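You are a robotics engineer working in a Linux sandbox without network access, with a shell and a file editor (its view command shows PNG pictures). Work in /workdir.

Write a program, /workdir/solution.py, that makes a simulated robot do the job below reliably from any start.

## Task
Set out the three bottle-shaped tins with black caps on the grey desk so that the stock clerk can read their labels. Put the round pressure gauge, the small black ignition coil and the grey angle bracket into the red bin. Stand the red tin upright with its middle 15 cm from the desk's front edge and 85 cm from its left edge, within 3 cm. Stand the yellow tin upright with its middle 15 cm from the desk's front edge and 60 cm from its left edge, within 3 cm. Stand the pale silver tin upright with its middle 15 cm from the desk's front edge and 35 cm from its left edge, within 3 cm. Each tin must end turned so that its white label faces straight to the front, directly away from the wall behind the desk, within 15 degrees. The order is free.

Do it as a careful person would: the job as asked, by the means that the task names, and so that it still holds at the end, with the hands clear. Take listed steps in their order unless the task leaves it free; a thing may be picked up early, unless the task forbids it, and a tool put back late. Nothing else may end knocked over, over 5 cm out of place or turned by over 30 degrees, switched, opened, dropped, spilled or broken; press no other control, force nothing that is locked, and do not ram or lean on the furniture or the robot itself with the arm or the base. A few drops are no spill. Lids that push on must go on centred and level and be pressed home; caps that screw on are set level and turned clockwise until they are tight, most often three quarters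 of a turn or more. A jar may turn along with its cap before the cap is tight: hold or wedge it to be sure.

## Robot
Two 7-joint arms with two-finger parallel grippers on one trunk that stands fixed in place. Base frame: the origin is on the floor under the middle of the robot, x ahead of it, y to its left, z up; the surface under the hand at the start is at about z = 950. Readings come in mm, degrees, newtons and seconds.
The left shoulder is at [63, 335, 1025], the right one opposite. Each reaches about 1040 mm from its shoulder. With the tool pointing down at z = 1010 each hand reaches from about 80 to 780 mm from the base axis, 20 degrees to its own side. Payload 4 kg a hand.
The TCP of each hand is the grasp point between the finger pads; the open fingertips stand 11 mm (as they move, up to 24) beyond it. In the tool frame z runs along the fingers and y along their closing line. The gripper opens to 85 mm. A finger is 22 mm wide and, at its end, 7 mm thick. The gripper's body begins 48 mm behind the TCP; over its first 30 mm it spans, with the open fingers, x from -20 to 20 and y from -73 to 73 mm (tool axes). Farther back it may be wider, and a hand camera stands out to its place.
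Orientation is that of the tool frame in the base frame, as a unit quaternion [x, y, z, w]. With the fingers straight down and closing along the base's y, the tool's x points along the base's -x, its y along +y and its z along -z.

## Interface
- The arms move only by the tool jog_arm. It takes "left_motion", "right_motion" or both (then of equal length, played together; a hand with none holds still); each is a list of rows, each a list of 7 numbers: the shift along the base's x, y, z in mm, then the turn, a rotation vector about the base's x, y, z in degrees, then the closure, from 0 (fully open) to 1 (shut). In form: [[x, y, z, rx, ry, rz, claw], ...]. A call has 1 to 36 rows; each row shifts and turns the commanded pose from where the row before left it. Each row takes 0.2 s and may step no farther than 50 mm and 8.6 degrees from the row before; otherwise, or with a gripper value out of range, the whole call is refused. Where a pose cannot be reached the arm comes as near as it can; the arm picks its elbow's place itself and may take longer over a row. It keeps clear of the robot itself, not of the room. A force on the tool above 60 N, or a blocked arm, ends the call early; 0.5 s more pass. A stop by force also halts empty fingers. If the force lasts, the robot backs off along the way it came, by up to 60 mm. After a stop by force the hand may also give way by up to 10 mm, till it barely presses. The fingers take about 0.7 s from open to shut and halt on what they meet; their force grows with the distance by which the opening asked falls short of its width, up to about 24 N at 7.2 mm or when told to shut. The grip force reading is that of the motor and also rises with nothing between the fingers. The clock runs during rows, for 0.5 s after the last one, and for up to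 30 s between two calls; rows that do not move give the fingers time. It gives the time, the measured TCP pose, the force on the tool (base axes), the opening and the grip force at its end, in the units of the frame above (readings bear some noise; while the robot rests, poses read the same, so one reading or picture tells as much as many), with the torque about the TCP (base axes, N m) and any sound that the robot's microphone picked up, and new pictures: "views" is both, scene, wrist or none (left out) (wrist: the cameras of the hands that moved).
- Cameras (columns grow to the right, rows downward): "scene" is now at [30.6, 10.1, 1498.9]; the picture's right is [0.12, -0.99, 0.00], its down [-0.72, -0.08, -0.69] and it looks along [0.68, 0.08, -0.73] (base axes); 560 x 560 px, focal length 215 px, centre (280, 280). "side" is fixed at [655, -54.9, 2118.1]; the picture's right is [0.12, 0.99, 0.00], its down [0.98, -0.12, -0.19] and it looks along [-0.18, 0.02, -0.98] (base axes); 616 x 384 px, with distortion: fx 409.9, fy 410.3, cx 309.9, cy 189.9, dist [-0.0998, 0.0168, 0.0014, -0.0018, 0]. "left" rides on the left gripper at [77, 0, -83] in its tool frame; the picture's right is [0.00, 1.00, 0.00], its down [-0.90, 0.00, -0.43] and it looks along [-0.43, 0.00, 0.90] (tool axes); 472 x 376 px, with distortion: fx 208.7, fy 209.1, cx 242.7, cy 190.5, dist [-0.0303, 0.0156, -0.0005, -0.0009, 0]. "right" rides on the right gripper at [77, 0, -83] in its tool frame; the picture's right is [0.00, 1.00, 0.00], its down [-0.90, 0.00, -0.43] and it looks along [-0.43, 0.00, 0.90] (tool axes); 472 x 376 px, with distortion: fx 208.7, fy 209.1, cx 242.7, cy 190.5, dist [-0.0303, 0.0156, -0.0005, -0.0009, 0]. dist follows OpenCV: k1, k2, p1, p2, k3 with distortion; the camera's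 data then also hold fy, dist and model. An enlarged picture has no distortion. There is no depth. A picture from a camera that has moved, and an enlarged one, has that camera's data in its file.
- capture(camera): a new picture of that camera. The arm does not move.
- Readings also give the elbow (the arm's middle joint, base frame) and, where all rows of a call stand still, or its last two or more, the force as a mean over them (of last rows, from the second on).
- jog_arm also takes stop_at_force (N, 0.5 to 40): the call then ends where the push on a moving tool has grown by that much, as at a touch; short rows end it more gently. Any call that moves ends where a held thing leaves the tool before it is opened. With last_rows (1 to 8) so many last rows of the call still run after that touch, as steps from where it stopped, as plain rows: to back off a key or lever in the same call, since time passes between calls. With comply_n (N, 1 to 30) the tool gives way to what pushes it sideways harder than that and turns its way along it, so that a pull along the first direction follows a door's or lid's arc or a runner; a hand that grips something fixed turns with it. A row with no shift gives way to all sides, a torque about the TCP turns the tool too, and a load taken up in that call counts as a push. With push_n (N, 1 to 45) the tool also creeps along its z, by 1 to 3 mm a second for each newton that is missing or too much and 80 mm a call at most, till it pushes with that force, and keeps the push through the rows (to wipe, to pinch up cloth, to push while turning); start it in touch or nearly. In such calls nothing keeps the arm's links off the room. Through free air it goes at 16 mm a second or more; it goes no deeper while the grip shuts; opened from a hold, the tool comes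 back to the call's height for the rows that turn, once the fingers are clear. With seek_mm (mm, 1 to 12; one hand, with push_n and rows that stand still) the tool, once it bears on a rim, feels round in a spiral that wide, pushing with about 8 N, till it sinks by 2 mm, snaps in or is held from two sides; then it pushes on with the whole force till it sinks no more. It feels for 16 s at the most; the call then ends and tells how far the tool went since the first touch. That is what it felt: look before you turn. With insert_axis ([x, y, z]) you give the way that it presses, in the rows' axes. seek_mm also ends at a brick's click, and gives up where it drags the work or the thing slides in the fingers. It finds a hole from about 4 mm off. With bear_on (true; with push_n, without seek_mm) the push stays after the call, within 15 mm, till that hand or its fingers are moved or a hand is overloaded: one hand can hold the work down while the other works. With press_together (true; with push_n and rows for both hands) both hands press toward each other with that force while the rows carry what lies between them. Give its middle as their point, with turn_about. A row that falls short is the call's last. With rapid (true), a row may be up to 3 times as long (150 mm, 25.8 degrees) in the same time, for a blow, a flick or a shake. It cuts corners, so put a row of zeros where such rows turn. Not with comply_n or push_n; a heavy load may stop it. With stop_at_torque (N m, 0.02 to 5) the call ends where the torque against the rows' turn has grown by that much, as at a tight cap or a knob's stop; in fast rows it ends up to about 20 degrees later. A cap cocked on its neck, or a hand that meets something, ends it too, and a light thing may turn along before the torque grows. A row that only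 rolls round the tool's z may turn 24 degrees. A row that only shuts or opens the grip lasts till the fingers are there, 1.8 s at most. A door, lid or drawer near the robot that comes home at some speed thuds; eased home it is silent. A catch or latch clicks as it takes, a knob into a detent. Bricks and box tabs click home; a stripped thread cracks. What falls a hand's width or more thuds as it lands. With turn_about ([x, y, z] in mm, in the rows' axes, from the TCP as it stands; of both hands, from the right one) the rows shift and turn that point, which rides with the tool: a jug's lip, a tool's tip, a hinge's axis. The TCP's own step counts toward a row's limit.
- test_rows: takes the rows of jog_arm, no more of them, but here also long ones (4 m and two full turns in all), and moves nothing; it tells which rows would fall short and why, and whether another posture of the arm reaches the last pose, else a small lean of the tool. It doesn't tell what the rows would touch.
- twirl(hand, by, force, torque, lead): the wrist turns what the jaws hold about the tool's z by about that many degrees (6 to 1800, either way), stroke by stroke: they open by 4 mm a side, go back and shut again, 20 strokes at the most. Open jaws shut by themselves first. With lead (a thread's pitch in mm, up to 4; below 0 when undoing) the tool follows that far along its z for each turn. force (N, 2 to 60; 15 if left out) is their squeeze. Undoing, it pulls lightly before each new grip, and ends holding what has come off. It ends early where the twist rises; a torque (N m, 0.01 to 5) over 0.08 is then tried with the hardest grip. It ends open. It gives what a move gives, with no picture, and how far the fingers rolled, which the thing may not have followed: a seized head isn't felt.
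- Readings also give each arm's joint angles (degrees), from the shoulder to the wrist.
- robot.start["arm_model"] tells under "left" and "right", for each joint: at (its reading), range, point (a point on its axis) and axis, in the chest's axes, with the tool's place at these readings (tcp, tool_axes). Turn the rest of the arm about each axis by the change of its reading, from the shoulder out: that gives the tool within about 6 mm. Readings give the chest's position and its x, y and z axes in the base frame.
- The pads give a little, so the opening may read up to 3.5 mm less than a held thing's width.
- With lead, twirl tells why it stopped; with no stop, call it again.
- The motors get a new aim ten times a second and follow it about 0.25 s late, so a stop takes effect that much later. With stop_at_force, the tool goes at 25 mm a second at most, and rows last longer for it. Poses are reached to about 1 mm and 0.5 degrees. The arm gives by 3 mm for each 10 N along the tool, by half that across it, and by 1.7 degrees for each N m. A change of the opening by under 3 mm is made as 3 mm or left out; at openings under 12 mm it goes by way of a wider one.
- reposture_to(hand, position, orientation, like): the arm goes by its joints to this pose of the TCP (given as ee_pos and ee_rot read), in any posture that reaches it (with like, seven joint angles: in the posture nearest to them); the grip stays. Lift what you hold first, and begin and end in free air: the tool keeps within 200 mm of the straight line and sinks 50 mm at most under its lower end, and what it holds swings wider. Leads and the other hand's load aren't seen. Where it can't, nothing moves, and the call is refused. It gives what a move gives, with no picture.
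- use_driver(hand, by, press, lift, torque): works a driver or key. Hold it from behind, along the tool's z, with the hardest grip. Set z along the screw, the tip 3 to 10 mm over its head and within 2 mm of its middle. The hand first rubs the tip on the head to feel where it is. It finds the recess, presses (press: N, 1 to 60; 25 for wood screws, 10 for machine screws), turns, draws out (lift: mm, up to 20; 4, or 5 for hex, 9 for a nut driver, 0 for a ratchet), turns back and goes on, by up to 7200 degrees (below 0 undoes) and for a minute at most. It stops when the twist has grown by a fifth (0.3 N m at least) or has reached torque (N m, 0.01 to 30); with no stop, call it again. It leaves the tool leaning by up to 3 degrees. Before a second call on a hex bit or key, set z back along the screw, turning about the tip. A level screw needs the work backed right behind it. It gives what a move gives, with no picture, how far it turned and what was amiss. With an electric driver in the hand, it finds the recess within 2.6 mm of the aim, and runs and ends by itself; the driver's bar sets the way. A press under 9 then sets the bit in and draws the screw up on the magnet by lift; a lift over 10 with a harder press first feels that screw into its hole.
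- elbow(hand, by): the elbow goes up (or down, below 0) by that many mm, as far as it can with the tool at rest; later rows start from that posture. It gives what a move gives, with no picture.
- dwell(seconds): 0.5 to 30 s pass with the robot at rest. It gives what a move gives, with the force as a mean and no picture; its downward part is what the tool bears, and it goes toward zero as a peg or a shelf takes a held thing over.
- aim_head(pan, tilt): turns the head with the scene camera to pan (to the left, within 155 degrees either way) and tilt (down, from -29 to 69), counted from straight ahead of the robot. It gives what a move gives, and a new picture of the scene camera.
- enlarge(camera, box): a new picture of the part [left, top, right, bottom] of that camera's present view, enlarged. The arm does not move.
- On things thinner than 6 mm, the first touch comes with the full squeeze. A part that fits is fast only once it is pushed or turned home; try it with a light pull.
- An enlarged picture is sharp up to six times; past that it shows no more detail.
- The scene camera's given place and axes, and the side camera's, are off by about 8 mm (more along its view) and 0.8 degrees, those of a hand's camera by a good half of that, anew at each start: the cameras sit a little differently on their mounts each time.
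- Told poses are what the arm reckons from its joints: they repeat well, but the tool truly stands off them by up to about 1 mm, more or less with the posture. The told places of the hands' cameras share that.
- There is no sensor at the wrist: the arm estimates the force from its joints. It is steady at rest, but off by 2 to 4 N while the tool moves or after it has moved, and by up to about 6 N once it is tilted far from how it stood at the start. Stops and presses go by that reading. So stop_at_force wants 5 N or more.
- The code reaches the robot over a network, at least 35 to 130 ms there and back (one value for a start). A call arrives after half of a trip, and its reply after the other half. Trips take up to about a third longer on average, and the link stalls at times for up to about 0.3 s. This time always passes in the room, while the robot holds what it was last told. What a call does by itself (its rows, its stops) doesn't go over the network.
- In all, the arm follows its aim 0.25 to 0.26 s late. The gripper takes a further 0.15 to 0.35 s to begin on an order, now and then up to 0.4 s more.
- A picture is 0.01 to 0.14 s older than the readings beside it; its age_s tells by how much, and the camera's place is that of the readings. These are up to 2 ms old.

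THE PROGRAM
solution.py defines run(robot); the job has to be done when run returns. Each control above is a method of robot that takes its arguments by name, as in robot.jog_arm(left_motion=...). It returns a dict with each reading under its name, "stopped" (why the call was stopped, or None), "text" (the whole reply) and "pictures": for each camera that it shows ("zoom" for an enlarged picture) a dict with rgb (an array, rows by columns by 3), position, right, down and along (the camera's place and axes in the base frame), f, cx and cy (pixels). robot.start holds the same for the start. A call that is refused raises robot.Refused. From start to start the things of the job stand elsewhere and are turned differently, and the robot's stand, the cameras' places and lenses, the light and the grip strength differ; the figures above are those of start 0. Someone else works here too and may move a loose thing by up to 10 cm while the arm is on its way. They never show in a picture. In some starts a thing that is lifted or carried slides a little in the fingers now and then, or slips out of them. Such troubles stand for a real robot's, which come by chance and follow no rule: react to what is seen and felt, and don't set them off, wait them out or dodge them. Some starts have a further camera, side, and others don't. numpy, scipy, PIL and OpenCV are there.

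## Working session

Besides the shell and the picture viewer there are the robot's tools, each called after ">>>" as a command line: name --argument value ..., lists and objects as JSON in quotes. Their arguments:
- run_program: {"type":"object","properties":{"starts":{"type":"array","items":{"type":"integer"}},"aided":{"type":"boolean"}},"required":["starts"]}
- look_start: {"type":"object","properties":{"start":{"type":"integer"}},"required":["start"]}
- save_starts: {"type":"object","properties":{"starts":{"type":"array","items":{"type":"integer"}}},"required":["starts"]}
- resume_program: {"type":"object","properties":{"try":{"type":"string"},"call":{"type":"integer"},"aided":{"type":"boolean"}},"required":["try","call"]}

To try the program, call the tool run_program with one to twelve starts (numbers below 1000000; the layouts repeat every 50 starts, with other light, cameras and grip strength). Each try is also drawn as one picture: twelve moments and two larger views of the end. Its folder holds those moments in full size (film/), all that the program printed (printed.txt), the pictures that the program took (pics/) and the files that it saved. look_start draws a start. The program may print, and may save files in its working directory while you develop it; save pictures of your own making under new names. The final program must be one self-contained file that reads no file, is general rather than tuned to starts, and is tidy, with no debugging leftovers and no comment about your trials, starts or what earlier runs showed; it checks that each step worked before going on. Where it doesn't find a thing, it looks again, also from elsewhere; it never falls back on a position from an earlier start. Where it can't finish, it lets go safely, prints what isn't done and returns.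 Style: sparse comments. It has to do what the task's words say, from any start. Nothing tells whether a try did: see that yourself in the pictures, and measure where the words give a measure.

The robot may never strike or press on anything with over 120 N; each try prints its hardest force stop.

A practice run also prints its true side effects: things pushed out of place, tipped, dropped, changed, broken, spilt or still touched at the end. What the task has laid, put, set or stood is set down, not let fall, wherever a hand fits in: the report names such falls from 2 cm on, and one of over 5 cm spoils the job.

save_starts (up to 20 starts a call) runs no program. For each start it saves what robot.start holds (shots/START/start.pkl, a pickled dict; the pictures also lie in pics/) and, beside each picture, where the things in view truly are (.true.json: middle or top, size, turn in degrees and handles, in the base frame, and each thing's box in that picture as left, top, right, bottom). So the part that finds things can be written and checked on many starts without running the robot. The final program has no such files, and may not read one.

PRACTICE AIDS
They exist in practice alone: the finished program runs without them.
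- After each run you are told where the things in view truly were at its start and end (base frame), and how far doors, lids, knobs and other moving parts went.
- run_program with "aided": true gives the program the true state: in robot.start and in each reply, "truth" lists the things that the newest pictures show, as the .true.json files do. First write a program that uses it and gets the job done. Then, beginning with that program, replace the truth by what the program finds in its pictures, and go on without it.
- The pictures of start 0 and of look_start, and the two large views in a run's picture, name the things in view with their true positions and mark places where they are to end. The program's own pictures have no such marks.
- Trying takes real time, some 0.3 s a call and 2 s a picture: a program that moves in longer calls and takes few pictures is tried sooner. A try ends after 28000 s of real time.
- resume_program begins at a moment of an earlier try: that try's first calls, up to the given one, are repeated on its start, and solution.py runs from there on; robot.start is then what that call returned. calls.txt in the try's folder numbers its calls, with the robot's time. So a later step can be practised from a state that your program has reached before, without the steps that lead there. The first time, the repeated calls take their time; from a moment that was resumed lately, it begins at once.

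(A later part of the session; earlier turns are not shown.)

```bash
cd /workdir; cat src/d_job.py
```

```text
# ---------------------------------------------------------------- the job

@dataclass
class Hold:
    """A way to take a part: where on it, closing in which direction, fingertips how high."""
    x: float
    y: float
    closing: float
    width: float
    tips: float
    opening: float
    cost: float = 0.0


HOLDS = {
    "gauge": [Hold(0, 0, 90 + skew, 64, tips, opening, cost + (skew / 24) ** 2)
              for skew in range(-54, 55, 18) for tips, opening, cost in ((3, OPEN, 0), (3, 76, 6), (11, 76, 14))],
    "coil": [Hold(0, 0, 90, 46, 3, OPEN), Hold(0, 0, 90, 46, 3, 72, 2), Hold(0, 0, 90, 46, 3, 60, 6),
             Hold(0, -10, 0, 71, 3, OPEN, 20), Hold(0, 0, 65, 46, 3, 80, 55), Hold(0, 0, 115, 46, 3, 80, 55)],
    "bracket": [Hold(41.5, 0, 0, 7, 11, 36), Hold(41.5, 0, 0, 7, 11, 22, 3),
                Hold(10, 0, 90, 50, 2, 66, 25), Hold(30, 0, 90, 50, 2, 66, 28)],
}
BIN_SPOTS = {"gauge": 0.0, "coil": 90.0, "bracket": -90.0}
CAP_WIDTH, CAP_MIDDLE = 45.0, DESK + 166
TIN_LIFT, PART_LIFT, RIM_CLEARANCE = 30.0, 38.0, 16.0
SINKINGS = np.arange(0, 26, 1.5)


class Job:
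    def __init__(self, robot):
        self.robot = robot
        self.left, self.right = self.arms = Arm(robot, "left"), Arm(robot, "right")
        self.errors = {camera: np.zeros(6) for camera in MOUNT_SPREAD}
        self.poses, self.labels, self.unknown = {}, {}, []
        self.watched, self.tumbled, self.hindered = {}, {}, []
        self.lost, self.doubtful, self.done = set(KINDS), set(), set()
        self.head = self.corner = None

    # looking

    def hand_view(self, arm):
        picture = self.robot.capture(camera=arm.side)["pictures"][arm.side]
        return View(arm.side, picture, self.errors[arm.side], arm.pieces[:5])

    def head_view(self, point, radius):
        head = self.head.recalibrated(self.errors)
        half = max(47, radius * head.picture["f"] / ((point - head.eye) @ head.axes[:, 2]))
        centre = np.clip(head.project(point), half, np.array(head.rgb.shape[1::-1]) - half)
        box = [int(v) for v in (*(centre - half), *(centre + half))]
        picture = self.robot.enlarge(camera="scene", box=box)["pictures"]["zoom"]
        return View("scene", picture, self.errors["scene"], self.left.pieces + self.right.pieces)

    def desk_views(self):
        self.park(*self.arms)
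        return [self.head_view(np.array([500, y, DESK + 50]), 310) for y in (300, -50, -400)]

    def look_from(self, arm, waypoint):
        self.travel(arm, np.array(waypoint, float))
        return self.hand_view(arm)

    def look_around(self, point):
        sides = np.arange(-144, 145, 72)
        places = point[:2] + 40 * heading(self.right.azimuth(point) + sides)
        return [self.look_from(self.right, (*place, HOVER + 20, side, 0)) for place, side in zip(places, sides)]

    def survey(self):
        for arm in self.arms:
            up, back = np.zeros((2, 6))
            up[2], back[0] = HOVER - arm.position[2], min(300 - arm.position[0], 0)
            arm.jog([up / 4] * 4 + [back / 8] * 8)
        for arm in self.arms:
            arm.repose(arm.rest)
        self.head = View("scene", self.robot.aim_head(pan=0, tilt=45)["pictures"]["scene"], np.zeros(6))
        views = self.desk_views()
        for name, kind in KINDS.items():
            for pose, _ in search(views, kind, DESK_CELLS, 105)[:1]:
                self.note(name, pose)
        tins = np.array([self.poses[name] for name in TINS if name in self.poses])
        if not len(tins):
            raise Trouble("no tin is in sight")
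        row, middle, end = tins[:, 0].min(), tins[:, 1].mean(), tins[:, 1].max()
        # Keep out of the space that no picture has shown to be free: behind the things and left of the tins.
        self.unknown = [(row, 2000, end + 80, 2000, 0, 2000)]
        for name, spare in zip((*TINS, "bin"), (40, 40, 40, 120)):
            if name in self.poses:
                x, y, _ = placed(np.vstack(KINDS[name].body), self.poses[name]).T
                self.unknown.append((x.max() + 25, 2000, y.min() - spare, y.max() + spare, 0, DESK + 175))
        views.append(self.look_from(self.left, (row - 200, end + 170, HOVER, 0, 25)))
        for arm, y in ((self.left, middle + 30), (self.right, middle - 260)):
            views += [self.look_from(arm, (row - 110, y, HOVER + 20, twist, 0)) for twist in (-115, 0, 115)]
        views = self.calibrate(views)
        self.corner = desk_corner(views + [self.head.recalibrated(self.errors)], np.array([row, middle]))
        if self.corner is None:
            views += [self.look_from(self.left, (row - 220, end + 250, 1260, twist, 15)) for twist in (-60, 30)]
            self.corner = desk_corner(views, np.array([row, middle]))
        if self.corner is None:
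            print("the desk's edges are not in sight")

    def calibrate(self, views):
        for radius in (40, 12):
            sightings = []
            for view, (name, pose) in product(views, self.poses.items()):
                kind = KINDS[name]
                for score, rough in match(view, kind, pose, radius, pose[3:], kind.grain):
                    score, fine = settle(view, kind, rough) if score > 0.3 else (0, None)
                    if score > kind.least:
                        sightings.append((view, name, fine[:3] + (0, 0, kind.plane)))
            self.errors = mounting_errors([s for s in sightings if s[1] != "bin"])
            views = [view.recalibrated(self.errors) for view in views]
            for name in {name for _, name, _ in sightings}:
                self.poses[name][:2] = np.median(
                    [view.recalibrated(self.errors).retraced(view, point)[:2]
                     for view, seen, point in sightings if seen == name], 0)
        return views

    def note(self, name, pose):
        self.poses[name] = pose
        self.lost.discard(name)
        self.tumbled.pop(name, None)

    def spot(self, name, view, near=None, slack=0.06):
        """Looks for a thing where it is expected, then around there; notes its pose if it shows."""
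        near = self.poses[name] if near is None else near
        for radius, leniency in ((20, slack), (140, min(slack, 0))):
            for pose, _ in search([view], KINDS[name], [near], radius, leniency):
                self.note(name, pose)
                return True
        return False

    def arm_for(self, name, *places):
        if name not in TINS:
            return self.right
        return min(self.arms, key=lambda arm: max(apart(place, arm.shoulder) for place in places))

    def look_over(self, name, pose, slack=0.0):
        """Looks for a thing with a hand camera from above that pose."""
        arm = self.arm_for(name, pose)
        return any(self.spot(name, self.look_from(arm, (pose[0] - 30, pose[1], HOVER, twist, 0)), pose, slack)
                   for twist in (0, -90 * arm.sign))

    def watch(self, name):
        """Takes pictures of where a part will cross the bin's rim, by which to find it if it falls."""
        tray = self.poses["bin"]
        point = placed(np.clip(local(self.poses[name][:3], tray), (-110, -50, 0), (110, 50, 0)), tray)
        self.watched = {name: (point, self.look_around(point))}

    def find_tumbled(self, name):
        """Looks for a part in any attitude, as that which is new since it was watched."""
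        self.check_bin()
        point, before = self.watched[name]
        outline = new_outline(before, self.look_around(point), point)
        for other, pose in self.poses.items():
            if other != name:
                outline = outline[KINDS[other].distance(local(outline, pose)) > 3]
        outline = largest_cluster(outline)
        if outline is None:
            return False
        middle, size, yaw = cv2.minAreaRect(np.float32(outline[:, :2]))
        high = np.percentile(outline[:, 2], 95) > BIN_RIM + 15
        self.note(name, np.r_[middle, BIN_RIM if high else DESK, yaw + 90 * (size[1] > size[0])])
        self.tumbled[name] = outline
        return True

    def find(self, name):
        """Looks for a lost thing where it last was, in the bin, and then all over the desk."""
        last = [raised(self.poses[name], DESK)] if name in self.poses else []
        if name in self.watched and (self.look_over(name, *last, -0.05) or self.find_tumbled(name)):
            return
        if last and self.look_over(name, *last):
            return
        if name in PARTS and self.look_over(name, raised(self.poses["bin"], BIN_FLOOR)):
            return
        for pose, _ in search(self.desk_views(), KINDS[name], DESK_CELLS, 105, slack=0.1)[:3]:
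            if self.look_over(name, pose):
                return
        for y in np.arange(-550, 400, 180):
            view = self.look_from(self.left if y > 100 else self.right, (400, y, 1240, 0, 15))
            for pose, _ in search([view], KINDS[name], DESK_CELLS, 105, slack=0.05)[:1]:
                if self.look_over(name, pose):
                    return
        raise Trouble(f"the {name} is not in sight")

    def know(self, name):
        if name in self.lost:
            self.find(name)

    # moving

    def crowding(self, arm, waypoints, opening, wanted, load=None, skip=None):
        """For each waypoint, a cost for all that comes nearer than wanted to the hand and its load."""
        points = filled(hand_pieces(opening))
        points = arm.carried(points if load is None else np.vstack([points, load]), waypoints)
        gaps = [KINDS[name].distance(local(points, pose)) for name, pose in self.poses.items() if name != skip]
        gaps += [np.maximum(block_distance(points, *zone), -60) / 3 + wanted - 8 for zone in self.unknown]
        return sum((np.maximum(wanted - gap.min(-1), 0) ** 2 / wanted for gap in gaps), np.zeros(len(waypoints)))

    def route(self, arm, start, end, wanted=25, load=None, skip=None):
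        """A level way to the waypoint: straight if that is clear, else by the best point between."""
        def cost(stops):
            path = arm.between([start, *stops], 30)
            crowding = self.crowding(arm, path, arm.opening, wanted, load, skip)
            return 0.5 * len(path) + crowding.sum(), crowding.max()

        end = arm.reachable(end)
        if cost([end])[1] < 1:
            return [end]
        near, far = np.minimum(start, end), np.maximum(start, end)
        ways = [[np.r_[x, y, far[2], twist, near[4]], end]
                for x in np.linspace(max(near[0] - 120, 300), far[0], 4)
                for y in np.linspace(near[1] - 60, far[1] + 60, 5) for twist in (start[3], end[3])]
        return min([[end]] + ways, key=lambda stops: cost(stops)[0])

    def travel(self, arm, end):
        """Moves the empty hand above all things, the other hand out of its way."""
        if end is not arm.rest:
            self.park(*(other for other in self.arms if other is not arm))
        if arm.position[2] < HOVER - 5:
            arm.move(raised(arm.here, HOVER))
        arm.move(*self.route(arm, arm.here, end))
        if arm.askew:
            arm.repose(arm.reachable(end))

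    def park(self, *arms):
        for arm in arms:
            if np.abs(arm.here - arm.rest).max() > 10:
                self.travel(arm, arm.rest)

    def follow(self, arm, name, grasp, from_above=False):
        """Looks at the thing under the hand and gives the grasp as it fits its present pose."""
        before, view = self.poses[name], self.hand_view(arm)
        if not self.spot(name, view) and from_above:
            self.lost.add(name)
            raise Trouble(f"the {name} is not where it was")
        after = self.poses[name]
        if not from_above and apart(before, after) < 20 and abs(wrap(after[3] - before[3])) > 165:
            # From close by, a part's two ends are easily mistaken for each other.
            after = self.poses[name] = settle(view, KINDS[name], before)[1]
        point, turn = placed(local(grasp[:3], before), after), wrap(after[3] - before[3], 180)
        if apart(point, grasp) > 20 or abs(turn) > 15:
            raise Trouble(f"the {name} lies elsewhere now")
        return np.r_[point, grasp[3] + turn, grasp[4]]

    def take(self, arm, name, grasp, width, opening):
        """Grips a thing, with looks at it on the way down; gives its outline in the tool frame."""
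        arm.asked = opening
        self.travel(arm, raised(grasp, HOVER))
        grasp = self.follow(arm, name, grasp, from_above=True)
        if name in PARTS:
            arm.move(raised(grasp, grasp[2] + 75))
            grasp = self.follow(arm, name, grasp)
        arm.move(raised(grasp, grasp[2] + 45))
        if arm.feel(grasp, 5) > 7:
            self.hindered.append(grasp)
            if len(self.hindered) % 2 == 0:
                self.doubtful.add(name)
            raise Trouble(f"the fingers met something over the {name}")
        load = arm.in_hand(filled([placed(piece, self.poses[name]) for piece in KINDS[name].body]))
        self.follow(arm, name, grasp)
        if abs(arm.grip(0) - width) > 5:
            raise Trouble(f"the fingers missed the {name}")
        return load

    def check_grip(self, arm, name):
        if arm.reading["stopped"] and arm.grip(0) < 3 or arm.opening < 3:
            self.poses[name] = np.r_[arm.position[:2], DESK, self.poses[name][3]]
            self.lost.add(name)
            raise Trouble(f"the {name} slipped out of the fingers")

    def carry(self, arm, name, stops):
        """Moves the held thing along the stops, higher once it has slid or met something; tells by how much."""
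        for extra in (0, 20, 40) if name in TINS else (0, 50, 65):
            try:
                arm.move(*(raised(stop, stop[2] + extra) for stop in stops), pace=25)
                self.check_grip(arm, name)
                return extra
            except Trouble:
                self.check_grip(arm, name)
                stops = arm.between([stops[0], *stops], 25)
                nearest = np.linalg.norm(stops[:, :3] + (0, 0, extra) - arm.position, axis=1).argmin()
                stops = [raised(arm.here, stops[nearest, 2]), *stops[nearest:]]
        raise Trouble(f"the {name} cannot be carried there")

    def set_down(self, arm, name, end, slid, leeway=8):
        """Lowers the held thing till it is borne and lets go; if that is too early, tells by how much."""
        if arm.position[2] > end[2] + slid + 35:
            arm.feel(raised(end, end[2] + slid + 22), 5)
        height = arm.feel(raised(end, end[2] - leeway), 2.5) - leeway
        self.check_grip(arm, name)
        if height > slid + 24:
            return height
        self.let_go(arm, borne=True)
        return 0

    def take_back(self, arm, name, stops, early):
        self.carry(arm, name, [raised(stop, stops[-1][2] + early) for stop in (arm.here, *stops[::-1])])
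        raise Trouble(f"the {name} met something on its way down")

    def let_go(self, arm, borne=False):
        """Opens the fingers once what they hold is borne, and brings the hand clear."""
        if arm.asked == 0:
            if arm.opening > 3 and not borne:
                arm.feel(raised(arm.here, DESK + 22), 2.5)
            arm.grip(OPEN if arm.position[2] > DESK + 140 else min(arm.opening + 14, OPEN))
        if arm.position[2] < HOVER - 5:
            arm.jog(arm.rows([raised(arm.here, arm.position[2] + 40)], 12) if arm.position[2] < HOVER - 40 else [])
            arm.jog(arm.rows([raised(arm.here, HOVER)], 40) + [np.zeros(6)])
        if arm.asked < OPEN:
            arm.grip(OPEN)
        if arm.askew:
            arm.repose(arm.reachable(raised(arm.here, HOVER)))

    # parts

    def in_bin(self, name):
        if name in self.lost or "bin" not in self.poses:
            return False
        x, y, z = np.abs(local(self.poses[name][:3], self.poses["bin"]))
        return x < 142 and y < 72 and z < 30

    def check_bin(self):
        """Finds the bin anew and the parts that should lie in it."""
        inside = [name for name in PARTS if name not in self.tumbled and self.in_bin(name)]
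        self.lost.add("bin")
        self.find("bin")
        view = self.hand_view(self.right)
        for name in inside:
            if not self.spot(name, view):
                self.lost.add(name)
            if not self.in_bin(name):
                self.done.discard(name)

    def part_grasp(self, arm, name):
        pose, options = self.poses[name], []
        for hold, side in product(HOLDS[name], (-90, 90)):
            point = placed(np.array([hold.x, hold.y, hold.tips + fingertip(hold.width)]), pose)
            twist = wrap(pose[3] + hold.closing + side - arm.azimuth(point))
            grasp = arm.reachable(np.r_[point, twist, 0])
            cost = (hold.cost + 3 * self.crowding(arm, grasp[None], hold.opening, 18, skip=name)[0]
                    + 40 * sum(np.abs(grasp - other).max() < 7 for other in self.hindered)
                    + abs(twist) / 40 + 999 * (abs(twist) > MAX_TWIST))
            options.append((cost, grasp, hold.width, hold.opening))
        return min(options, key=lambda option: option[0])[1:]

    def tumbled_grasp(self, arm, name):
        """A grasp of the top of a part of which only the outline is known, with nothing else between the fingers."""
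        outline, options = self.tumbled[name], []
        for depth, twist, spare in product((18, 30), np.arange(-MAX_TWIST, MAX_TWIST + 1, 10), (12, 20, 32)):
            tips = max(np.percentile(outline[:, 2], 90) - depth, DESK + 3)
            top = outline[outline[:, 2] > tips + 5]
            frame = np.r_[top.mean(0), arm.azimuth(top.mean(0)) + twist]
            low, high = np.percentile(local(top, frame), (2, 98), axis=0)
            width = min(high[1] - low[1], OPEN - 1)
            opening = min(width + spare, OPEN)
            grasp = arm.reachable(np.r_[placed((low + high) / 2, frame)[:2], tips + fingertip(width), twist, 0])
            gap = grid(np.array([-11, 11]), np.linspace(-opening / 2, opening / 2, 20), fingertip(width))
            crowding = self.crowding(arm, grasp[None], opening, 10, gap.reshape(-1, 3), name)[0]
            if crowding < 7 and width < OPEN - 8:
                cost = 2 * crowding + width / 5 + 150 / (opening - width) + abs(twist) / 80 - depth / 3
                options.append((cost, grasp, opening))
        if not options:
            raise Trouble(f"there is no room for the fingers at the {name}")
        return min(options, key=lambda option: option[0])[1:]

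    def take_tumbled(self, arm, name):
        self.lost.add(name)
        grasp, arm.asked = self.tumbled_grasp(arm, name)
        self.travel(arm, raised(grasp, HOVER))
        arm.move(raised(grasp, max(grasp[2] + 45, BIN_RIM + 35)))
        if arm.feel(grasp, 5) > 8 or arm.grip(0) < 3:
            raise Trouble(f"the fingers missed the {name}")
        outline = self.tumbled[name][::5]
        return arm.in_hand(np.vstack([outline, outline * (1, 1, 0) + (0, 0, DESK)]))

    def bin_moved(self):
        """Looks at the bin past the hand; if it has moved, so has what lies in it."""
        before = self.poses["bin"]
        inside = [name for name in PARTS if self.in_bin(name)]
        if not self.spot("bin", self.head_view(before[:3], 290)) or apart(before, self.poses["bin"]) < 15:
            self.poses["bin"] = before
            return False
        for name in inside:
            self.poses[name] = self.poses[name] + (*(self.poses["bin"] - before)[:2], 0, 0)
        return True

    def bin_slot(self, arm, name, load, middle):
        """The waypoint that rests the held part on a free piece of the bin's floor."""
        tray = np.r_[self.poses["bin"][:3], wrap(self.poses["bin"][3] - 45, 180) + 45]
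        u, v, facing = np.array(list(product(np.arange(-105, 106, 15), range(-24, 25, 12), range(0, 360, 30)))).T
        facing = facing + tray[3]
        slots = np.pad(placed(np.c_[u, v, np.full(len(u), 25)], tray), ((0, 0), (0, 2)))
        slots[:, :2] -= middle[0] * heading(facing) + middle[1] * heading(facing - 90)
        slots[:, 3] = wrap(facing - arm.azimuth(slots))
        slots = arm.reachable(slots)
        slots[:, 2] += BIN_FLOOR - arm.carried(load, slots)[..., 2].min(-1)
        cost = (3 * self.crowding(arm, slots, min(arm.opening + 14, OPEN), 18, load, name)
                + (np.abs(u - BIN_SPOTS[name]) + np.abs(v)) / 6 + np.abs(slots[:, 3] - arm.here[3]) / 60
                + slots[:, 4] / 2 + 999 * (np.abs(slots[:, 3]) > MAX_TWIST))
        return slots[cost.argmin()]

    def way_to_bin(self, arm, name, load, slot):
        start = raised(arm.here, slot[2] + BIN_RIM + RIM_CLEARANCE - BIN_FLOOR)
        return [start, *self.route(arm, start, raised(slot, start[2]), 14, load, name)]

    def way_to_rim(self, arm, name, load, slot):
        """The way as far as the bin's side, low over the desk for as long as that is clear."""
        stops = self.way_to_bin(arm, name, load, slot)
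        high = np.vstack([stops[0], arm.between(stops, 25)])
        low = high.copy()
        low[:, 2] = arm.position[2] + PART_LIFT
        extra = np.subtract(*(self.crowding(arm, path, arm.opening, 25, load, name) for path in (low, high)))
        gaps = bin_distance(local(arm.carried(load, low), self.poses["bin"])).min(-1)
        rise, end = (np.argmax(np.r_[near[1:], True]) for near in (extra > 0.5, gaps < 25))
        return [*low[:rise + 1], *(high[rise:end + 1] if end > rise + 1 else ())]

    def held_look(self, arm, load):
        """The edges that the hand's camera shows of its load, for each length by which that may have sunk."""
        view = self.hand_view(arm)
        xs, ys = (np.arange(load[:, i].min() - 4, load[:, i].max() + 4) for i in (0, 1))
        planes = (grid(xs, ys, load[:, 2].mean() + sunk) @ arm.rotation.as_matrix().T for sunk in SINKINGS)
        return np.array([edge_field(view, plane + arm.position) for plane in planes])

    def sunk(self, arm, load, first_look):
        """How much lower than at the first look the load may hang."""
        fits = (self.held_look(arm, load) * first_look.conj()).real.sum((1, 2)) / (abs(first_look) ** 2).sum()
        return 1.5 * SINKINGS[fits.argmax()] if fits.max() > 0.35 else 45

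    def stow(self, name):
        arm = self.right
        if "bin" in self.lost:
            self.check_bin()
        self.know(name)
        if name in self.doubtful:
            self.doubtful.remove(name)
            self.find_tumbled(name)
        if self.in_bin(name):
            return True
        if name not in self.watched:
            self.watch(name)
        if name in self.tumbled:
            load = self.take_tumbled(arm, name)
        else:
            load = self.take(arm, name, *self.part_grasp(arm, name))
        middle, first_look = arm.in_hand(self.poses[name][:3]), self.held_look(arm, load)[0]
        leeway = max(arm.position[2] - fingertip(arm.opening) - DESK, 8)
        slot = self.bin_slot(arm, name, load, middle)
        approach = self.way_to_rim(arm, name, load, slot)
        self.carry(arm, name, approach)
        if self.bin_moved():
            slot = self.bin_slot(arm, name, load, middle)
        crossing = self.way_to_bin(arm, name, load, slot)
        slid = self.sunk(arm, load, first_look)
        slid += self.carry(arm, name, [raised(stop, stop[2] + slid) for stop in crossing])
        if early := self.set_down(arm, name, slot, slid, leeway):
            self.lost.add("bin")
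            self.take_back(arm, name, approach + crossing, early)
        self.poses[name] = np.r_[arm.carried(middle[None], slot)[0, :2], BIN_FLOOR, 0]
        self.lost.discard(name)
        self.check_bin()
        return self.in_bin(name)

    # tins

    def goal(self, name):
        return placed(np.array([FROM_FRONT, -FROM_LEFT[name], 0]), self.corner)

    def blocked(self, name):
        return any(KINDS[other].distance(local(self.goal(name) + (0, 0, 5), pose)) < TIN_RADIUS + 4
                   for other, pose in self.poses.items() if other != name)

    def turn_needed(self, name):
        label = self.labels[name]
        if label is None:
            label = bearing(self.poses[name][:2] - self.head.eye[:2])
        return wrap(self.corner[3] + 180 - label)

    def inspect(self, name):
        """Reads a tin's place and the direction of its label; tells whether both are right."""
        self.park(*self.arms)
        for radius in (120, 240):
            before = self.poses[name]
            view = self.head_view(raised(before[:3], DESK + 90), radius)
            if self.spot(name, view) and apart(before, self.poses[name]) < radius - 80:
                self.labels[name] = label_direction(view, self.poses[name])
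                return (self.labels[name] is not None and abs(self.turn_needed(name)) < 6
                        and apart(self.poses[name], self.goal(name)) < 12)
        self.lost.add(name)
        raise Trouble(f"the {name} is not where it was")

    def tin_moves(self, arm, name):
        """Waypoints that take a tin by its cap and stand it on its goal, turned if the hand is upright."""
        caps = np.array([raised(place[:3], CAP_MIDDLE) for place in (self.poses[name], self.goal(name))])
        lean = arm.least_lean(caps + (0, 0, 12 + TIN_LIFT)).max()
        along = np.c_[np.sin(np.radians(lean)) * heading(arm.azimuth(caps)), np.full(2, -np.cos(np.radians(lean)))]
        ends = caps - along * (fingertip(CAP_WIDTH) - 10)
        if lean > 0:
            return np.c_[ends, (0, 0), (lean, lean)]
        turn = self.turn_needed(name) + arm.azimuth(ends[0]) - arm.azimuth(ends[1])
        options = np.array([np.c_[ends, (twist, wrap(twist + turn)), (0, 0)]
                            for twist in np.arange(-MAX_TWIST, MAX_TWIST + 1, 10)])
        twists = options[..., 3]
        cost = (self.crowding(arm, options.reshape(-1, 5), OPEN, 25, skip=name).reshape(-1, 2).sum(1)
                + (twists ** 2).sum(1) / 4000 + 999 * (np.abs(twists[:, 1]) > MAX_TWIST))
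        return options[cost.argmin()]

    def stand(self, name):
        self.know(name)
        if self.inspect(name):
            return True
        if self.blocked(name):
            raise Trouble(f"the place for the {name} is taken")
        arm = self.arm_for(name, self.poses[name], self.goal(name))
        grasp, end = self.tin_moves(arm, name)
        load = self.take(arm, name, grasp, CAP_WIDTH, OPEN)
        start = raised(arm.here, end[2] + TIN_LIFT)
        stops = [start, *self.route(arm, start, raised(end, start[2]), 25, load, name)]
        if early := self.set_down(arm, name, end, self.carry(arm, name, stops)):
            self.take_back(arm, name, stops, early)
        self.note(name, np.r_[self.goal(name), 0])
        return False

    # all of it

    def work(self):
        """Works on each thing till it is seen to be right, then goes over all of them once more."""
        tries = dict.fromkeys(PARTS + (TINS if self.corner is not None else ()), 0)
        for most in (9, 12):
            self.done.clear()
            self.lost.add("bin")
            while waiting := [name for name, count in tries.items() if name not in self.done and count < most]:
                name = min(waiting, key=lambda n: (n in TINS, n in TINS and self.blocked(n)))
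                tries[name] += 1
                try:
                    if self.stand(name) if name in TINS else self.stow(name):
                        self.done.add(name)
                except (Trouble, self.robot.Refused) as trouble:
                    self.recover(trouble)

    def recover(self, trouble):
        print(trouble)
        for arm in self.arms:
            try:
                self.let_go(arm)
            except self.robot.Refused as refusal:
                print(refusal)


def run(robot):
    job = Job(robot)
    try:
        job.survey()
        job.work()
        job.park(*job.arms)
    except Exception as trouble:
        job.recover(trouble)
    missing = [name for name in PARTS + TINS if name not in job.done]
    print("Not done: " + ", ".join(missing) if missing else "All done.")
```

```bash
cd /workdir; cat src/a_shapes.py src/c_arm.py
```

```text
"""Puts three parts into the red bin and sets out three tins with their labels to the front.

Lengths are in mm and angles in degrees. A thing's pose is (x, y, z of its underside, yaw).
A hand's waypoint is (x, y, z, twist, lean): at twist 0 its camera points away from the
shoulder, and lean swings the fingers outward.
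"""
from dataclasses import dataclass
from itertools import product

import cv2
import numpy as np
from scipy.optimize import least_squares
from scipy.spatial import KDTree
from scipy.spatial.transform import Rotation

DESK = 950.0
BIN_FLOOR = DESK + 4
BIN_RIM = DESK + 60
FROM_FRONT = 150.0
FROM_LEFT = {"red tin": 850.0, "yellow tin": 600.0, "silver tin": 350.0}
TINS = tuple(FROM_LEFT)
PARTS = ("gauge", "coil", "bracket")
TIN_RADIUS = 48.0
HOVER = 1200.0
OPEN = 85.0
MAX_TWIST = 160.0
UPPER_ARM, FOREARM, HAND = 420.8, 314.3, 309.5
DESK_CELLS = [np.array([x, y, DESK]) for x in (330, 530, 730) for y in range(-650, 600, 200)]
DOWN = Rotation.from_quat([0, 1, 0, 0])
PRINT_HEIGHT, PRINT_HALF_ANGLE = 69.0, 31.5
MOUNT_SPREAD = {"scene": (8, 8, 12, 0.8, 0.8, 0.8),
                "left": (4, 4, 8, 0.5, 0.5, 0.5), "right": (4, 4, 8, 0.5, 0.5, 0.5)}


# ---------------------------------------------------------------- shapes

def wrap(angle, period=360.0):
    return (angle + period / 2) % period - period / 2


def heading(angle):
    return np.stack([np.cos(np.radians(angle)), np.sin(np.radians(angle))], -1)


def bearing(vector):
    return np.degrees(np.arctan2(vector[..., 1], vector[..., 0]))


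def apart(a, b):
    return np.hypot(a[..., 0] - b[..., 0], a[..., 1] - b[..., 1])


def raised(point, z):
    return np.r_[point[:2], z, point[3:]]


def about_z(angle):
    return Rotation.from_euler("z", angle, degrees=True).as_matrix()


def placed(points, pose):
    return points @ about_z(pose[3]).T + pose[:3]


def local(points, pose):
    return (points - pose[:3]) @ about_z(pose[3])


def drum(radius, z0, z1, x=0.0, top=None, sides=32):
    rim = heading(np.arange(sides) * 360 / sides)
    return np.vstack([np.c_[rim * r + (x, 0), np.full(sides, z)]
                      for r, z in ((radius, z0), (top or radius, z1))])


def block(x0, x1, y0, y1, z0, z1):
    return np.array(list(product((x0, x1), (y0, y1), (z0, z1))), float)


def slab_distance(*excess):
    excess = np.stack(excess)
    return np.sqrt((np.maximum(excess, 0) ** 2).sum(0)) + np.minimum(excess.max(0), 0)


def block_distance(p, x0, x1, y0, y1, z0, z1):
    return slab_distance(*(np.maximum(low - p[..., i], p[..., i] - high)
                           for i, (low, high) in enumerate(((x0, x1), (y0, y1), (z0, z1)))))


def drum_distance(p, radius, height):
    return slab_distance(np.hypot(p[..., 0], p[..., 1]) - radius, p[..., 2] - height)


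def tin_distance(p):
    return np.minimum.reduce([drum_distance(p, r, h) for r, h in ((48, 130), (36, 143), (23, 175))])


def bin_distance(p):
    return np.maximum(block_distance(p, -150, 150, -80, 80, -99, 60),
                      -block_distance(p, -145, 145, -75, 75, -999, 999))


def gauge_distance(p):
    return np.minimum(drum_distance(p, 33, 26), block_distance(p, 0, 61, -7, 7, -99, 20))


def coil_distance(p):
    return block_distance(p, -36, 36, -23, 23, -99, 32)


def bracket_distance(p):
    return np.minimum(block_distance(p, -45, 45, -25, 25, -99, 8),
                      block_distance(p, 37, 45, -25, 25, -99, 30))


def paleness(rgb):
    return np.sqrt(rgb[..., 1:].min(-1) / 255)


def redness(rgb):
    return np.clip(2.2 * (rgb[..., 0] - 1.5 * rgb[..., 1:].max(-1)) / (rgb[..., 0] + 25), 0, 1)


def yellowness(rgb):
    return np.clip(2.5 * (rgb[..., :2].min(-1) - 1.25 * rgb[..., 2]) / (rgb[..., 0] + 25), 0, 1)


def brassiness(rgb):
    return np.clip(1.5 * np.log((rgb[..., 1] + 15) / (rgb[..., 2] + 15)), -0.5, 0.5)


@dataclass
class Kind:
    """layers: pairs of a picture feature and convex pieces with their shades (None: any)."""
    layers: list
    distance: callable
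    plane: float
    margin: float
    grain: float
    yaws: np.ndarray
    least: float

    @property
    def body(self):
        return [piece for _, pieces in self.layers for piece, _ in pieces]


def tin_kind(feature):
    pieces = [(drum(44, 0, 5, top=48), 1), (drum(48, 5, 42), 1), (drum(48, 42, 96), None),
              (drum(48, 96, 125), 1), (drum(48, 125, 152, top=21), 1), (drum(22.5, 157, 175), 0)]
    return Kind([(feature, pieces)], tin_distance, 130, 12, 3.0, np.zeros(1), 0.57)


KINDS = {
    "red tin": tin_kind(redness),
    "yellow tin": tin_kind(yellowness),
    "silver tin": tin_kind(paleness),
    "bin": Kind([(redness, [(block(-150, 150, -79, 79, 0, 60), 1)])],
                bin_distance, 45, 20, 5.0, np.arange(0, 180, 7.5), 0.65),
    "gauge": Kind([(paleness, [(drum(32, 0, 25), 0), (drum(31, 25, 25), 0.7), (drum(27, 25, 25), 1)]),
                   (brassiness, [(block(32, 60, -5, 5, 9, 17), 1), (drum(32, 26, 26), 0)])],
                  gauge_distance, 25, 7, 2.5, np.arange(0, 360, 15.0), 0.65),
    "coil": Kind([(paleness, [(block(-35, 35, -23, -5, 0, 13), -0.1), (block(-34, 34, -22, -6, 14, 14), 0.35),
                              (block(16, 34, 10, 19, 14, 22), -0.2), (block(-16, 16, -10, 22, 2, 29), -0.25),
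                              (block(-10, 10, 1.5, 10.5, 32, 32), 1)]),
                  (paleness, [(block(-10, 10, 1.5, 10.5, 32, 32), 1)])],
                 coil_distance, 32, 6, 1.5, np.arange(0, 360, 12.0), 0.63),
    "bracket": Kind([(paleness, [(block(-45, 45, -25, 25, 0, 8), None), (block(-45, 25, -25, 25, 8, 8), 1),
                                 (drum(4, 8, 8), -1), (drum(4, 8, 8, x=-30), -1),
                                 (block(37, 45, -25, 25, 8, 30), None), (block(38, 44, -24, 24, 30, 30), 1)])],
                    bracket_distance, 8, 9, 2.0, np.arange(0, 360, 10.0), 0.72),
}


def fingertip(opening):
    """How far the fingertips stand beyond the TCP."""
    return np.sqrt(57.5 ** 2 - (opening / 2 - 5.5) ** 2) - 33


def hand_pieces(opening):
    """Convex pieces of the hand in the tool frame; the first five show in its own camera."""
    y, tip = opening / 2, fingertip(opening)

    def loft(*sections):
        return np.array([(x, v, z) for half, y0, y1, z in sections for x in (-half, half) for v in (y0, y1)])

    pad = loft((11, y, y + 7, tip), (11, y, y + 9, tip - 16), (11, y, y + 11, tip - 32))
    link = loft((12, y, y + 11, tip - 32), (17, y - 3, y + 27, tip - 42),
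                (20, y - 8, y + 32, tip - 54), (20, 8, y / 2 + 51, -82))
    wrist = drum(45, -90, -260, sides=8)
    return [pad, link, pad * (1, -1, 1), link * (1, -1, 1), block(-36, 36, -36, 36, -82, -62), wrist,
            block(62, 104, -15, 15, -112, -66), block(45, 88, -46, 46, -180, -135),
            block(-63, -38, -19, 19, -118, -66)]


def filled(pieces):
    """The corners of convex pieces with the points halfway between them, thinned out."""
    points = np.vstack([((piece[:, None] + piece[None]) / 2).reshape(-1, 3) for piece in pieces])
    return points[np.unique(np.round(points / 9), axis=0, return_index=True)[1]]


# ---------------------------------------------------------------- arms

class Trouble(Exception):
    """A step did not go as planned."""


class Arm:
    def __init__(self, robot, side):
        self.robot, self.side, self.reading = robot, side, robot.start
        self.sign = 1 if side == "left" else -1
        self.shoulder = np.array([62.0, 335.0 * self.sign, 1025.0])
        self.rest = np.array([330.0, 470.0 * self.sign, 1200.0, 0.0, 0.0])
        self.asked = OPEN

    @property
    def position(self):
        return np.array(self.reading[self.side + "_ee_pos"], float)

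    @property
    def rotation(self):
        return Rotation.from_quat(self.reading[self.side + "_ee_rot"])

    @property
    def opening(self):
        return float(np.clip(self.reading[self.side + "_opening"], 0, OPEN))

    @property
    def here(self):
        radial = Rotation.from_euler("z", self.azimuth(self.position), degrees=True)
        _, tilt, roll = (radial.inv() * self.rotation * DOWN.inv()).as_euler("XYZ", degrees=True)
        return np.r_[self.position, wrap(roll - 180), max(-tilt, 0)]

    @property
    def pieces(self):
        return [self.rotation.apply(piece) + self.position for piece in hand_pieces(self.opening)]

    def azimuth(self, points):
        return bearing(points[..., :2] - self.shoulder[:2])

    def orientation(self, waypoints):
        angles = np.stack([self.azimuth(waypoints), -waypoints[..., 4], 180 + waypoints[..., 3]], -1)
        return Rotation.from_euler("ZYZ", angles, degrees=True) * DOWN

    def least_lean(self, points):
        """The smallest lean that neither stretches the arm out nor bends the wrist to its stop."""
        leans = np.arange(0, 60.1, 0.5)
        out = apart(points, self.shoulder)[..., None] - HAND * np.sin(np.radians(leans))
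        up = points[..., 2:3] - self.shoulder[2] + HAND * np.cos(np.radians(leans))
        span = np.hypot(out, up)
        bend = np.arccos(np.clip((span ** 2 + FOREARM ** 2 - UPPER_ARM ** 2) / (2 * span * FOREARM), -1, 1))
        fits = (span < UPPER_ARM + FOREARM - 22) & (np.degrees(np.arctan2(up, out) - bend) - leans < 22)
        return np.where(fits.any(-1), leans[fits.argmax(-1)], leans[-1])

    def reachable(self, waypoints):
        waypoints = np.array(waypoints, float)
        waypoints[..., 4] = np.maximum(waypoints[..., 4], self.least_lean(waypoints))
        return waypoints

    def between(self, stops, step):
        """Waypoints along the stops, about step mm of travel of the hand's outer parts apart."""
        legs = [np.linspace(a, b, 2 + int(np.linalg.norm((b - a) * (1, 1, 1, 2, 4)) / step))[1:]
                for a, b in zip(stops, stops[1:])]
        return self.reachable(np.vstack(legs))

    def rows(self, stops, pace):
        rows, position, rotation = [], self.position, self.rotation
        start = self.here
        for stop in stops:
            path = self.between([start, self.reachable(stop)], min(pace / 3, 3))
            for i, (point, turned) in enumerate(zip(path[:, :3], self.orientation(path))):
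                shift, turn = point - position, np.degrees((turned * rotation.inv()).as_rotvec())
                if np.linalg.norm(shift) >= pace or np.linalg.norm(turn) >= 6.5 or i == len(path) - 1:
                    rows.append([*shift, *turn])
                    position, rotation = point, turned
            start = path[-1]
        return rows

    def jog(self, rows, **options):
        """Plays the rows; gives why they were cut short, or None."""
        rows = [[*map(float, row), 1 - self.asked / OPEN] for row in rows]
        for i in range(0, len(rows), 36):
            self.reading = self.robot.jog_arm(**{self.side + "_motion": rows[i:i + 36]}, views="none", **options)
            if self.reading["stopped"]:
                return self.reading["stopped"]
        return None

    def move(self, *stops, pace=40.0):
        stopped = self.jog(self.rows(stops, pace) + [np.zeros(6)])
        if stopped or np.linalg.norm(self.position - stops[-1][:3]) > 8:
            raise Trouble(f"the {self.side} hand did not get there ({stopped or 'out of reach'})")

    def feel(self, stop, pace=4.0):
        """Creeps toward the stop till something is touched; gives the height that is left."""
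        for force in (6, 8):
            if not self.jog(self.rows([stop], pace), stop_at_force=force) or self.position[2] - stop[2] < 10:
                break
        return self.position[2] - stop[2]

    def grip(self, opening):
        self.asked = opening
        self.jog([np.zeros(6)] * 4)
        return self.opening

    def repose(self, waypoint):
        """Goes to the waypoint by the joints, with the elbow upright over the line from the shoulder."""
        like = [-self.sign * self.azimuth(waypoint), 10, 0, 70, 0, 100, -self.sign * waypoint[3]]
        self.reading = self.robot.reposture_to(
            hand=self.side, position=waypoint[:3].tolist(),
            orientation=self.orientation(waypoint).as_quat().tolist(), like=list(map(float, like)))

    @property
    def askew(self):
        return abs(self.reading[self.side + "_joint angles"][2]) > 30

    def carried(self, points, waypoints):
        """Where points of the tool frame are at each of the waypoints."""
        return points @ self.orientation(waypoints).as_matrix().swapaxes(-1, -2) + waypoints[..., None, :3]

    def in_hand(self, points):
        return self.rotation.inv().apply(points - self.position)
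```

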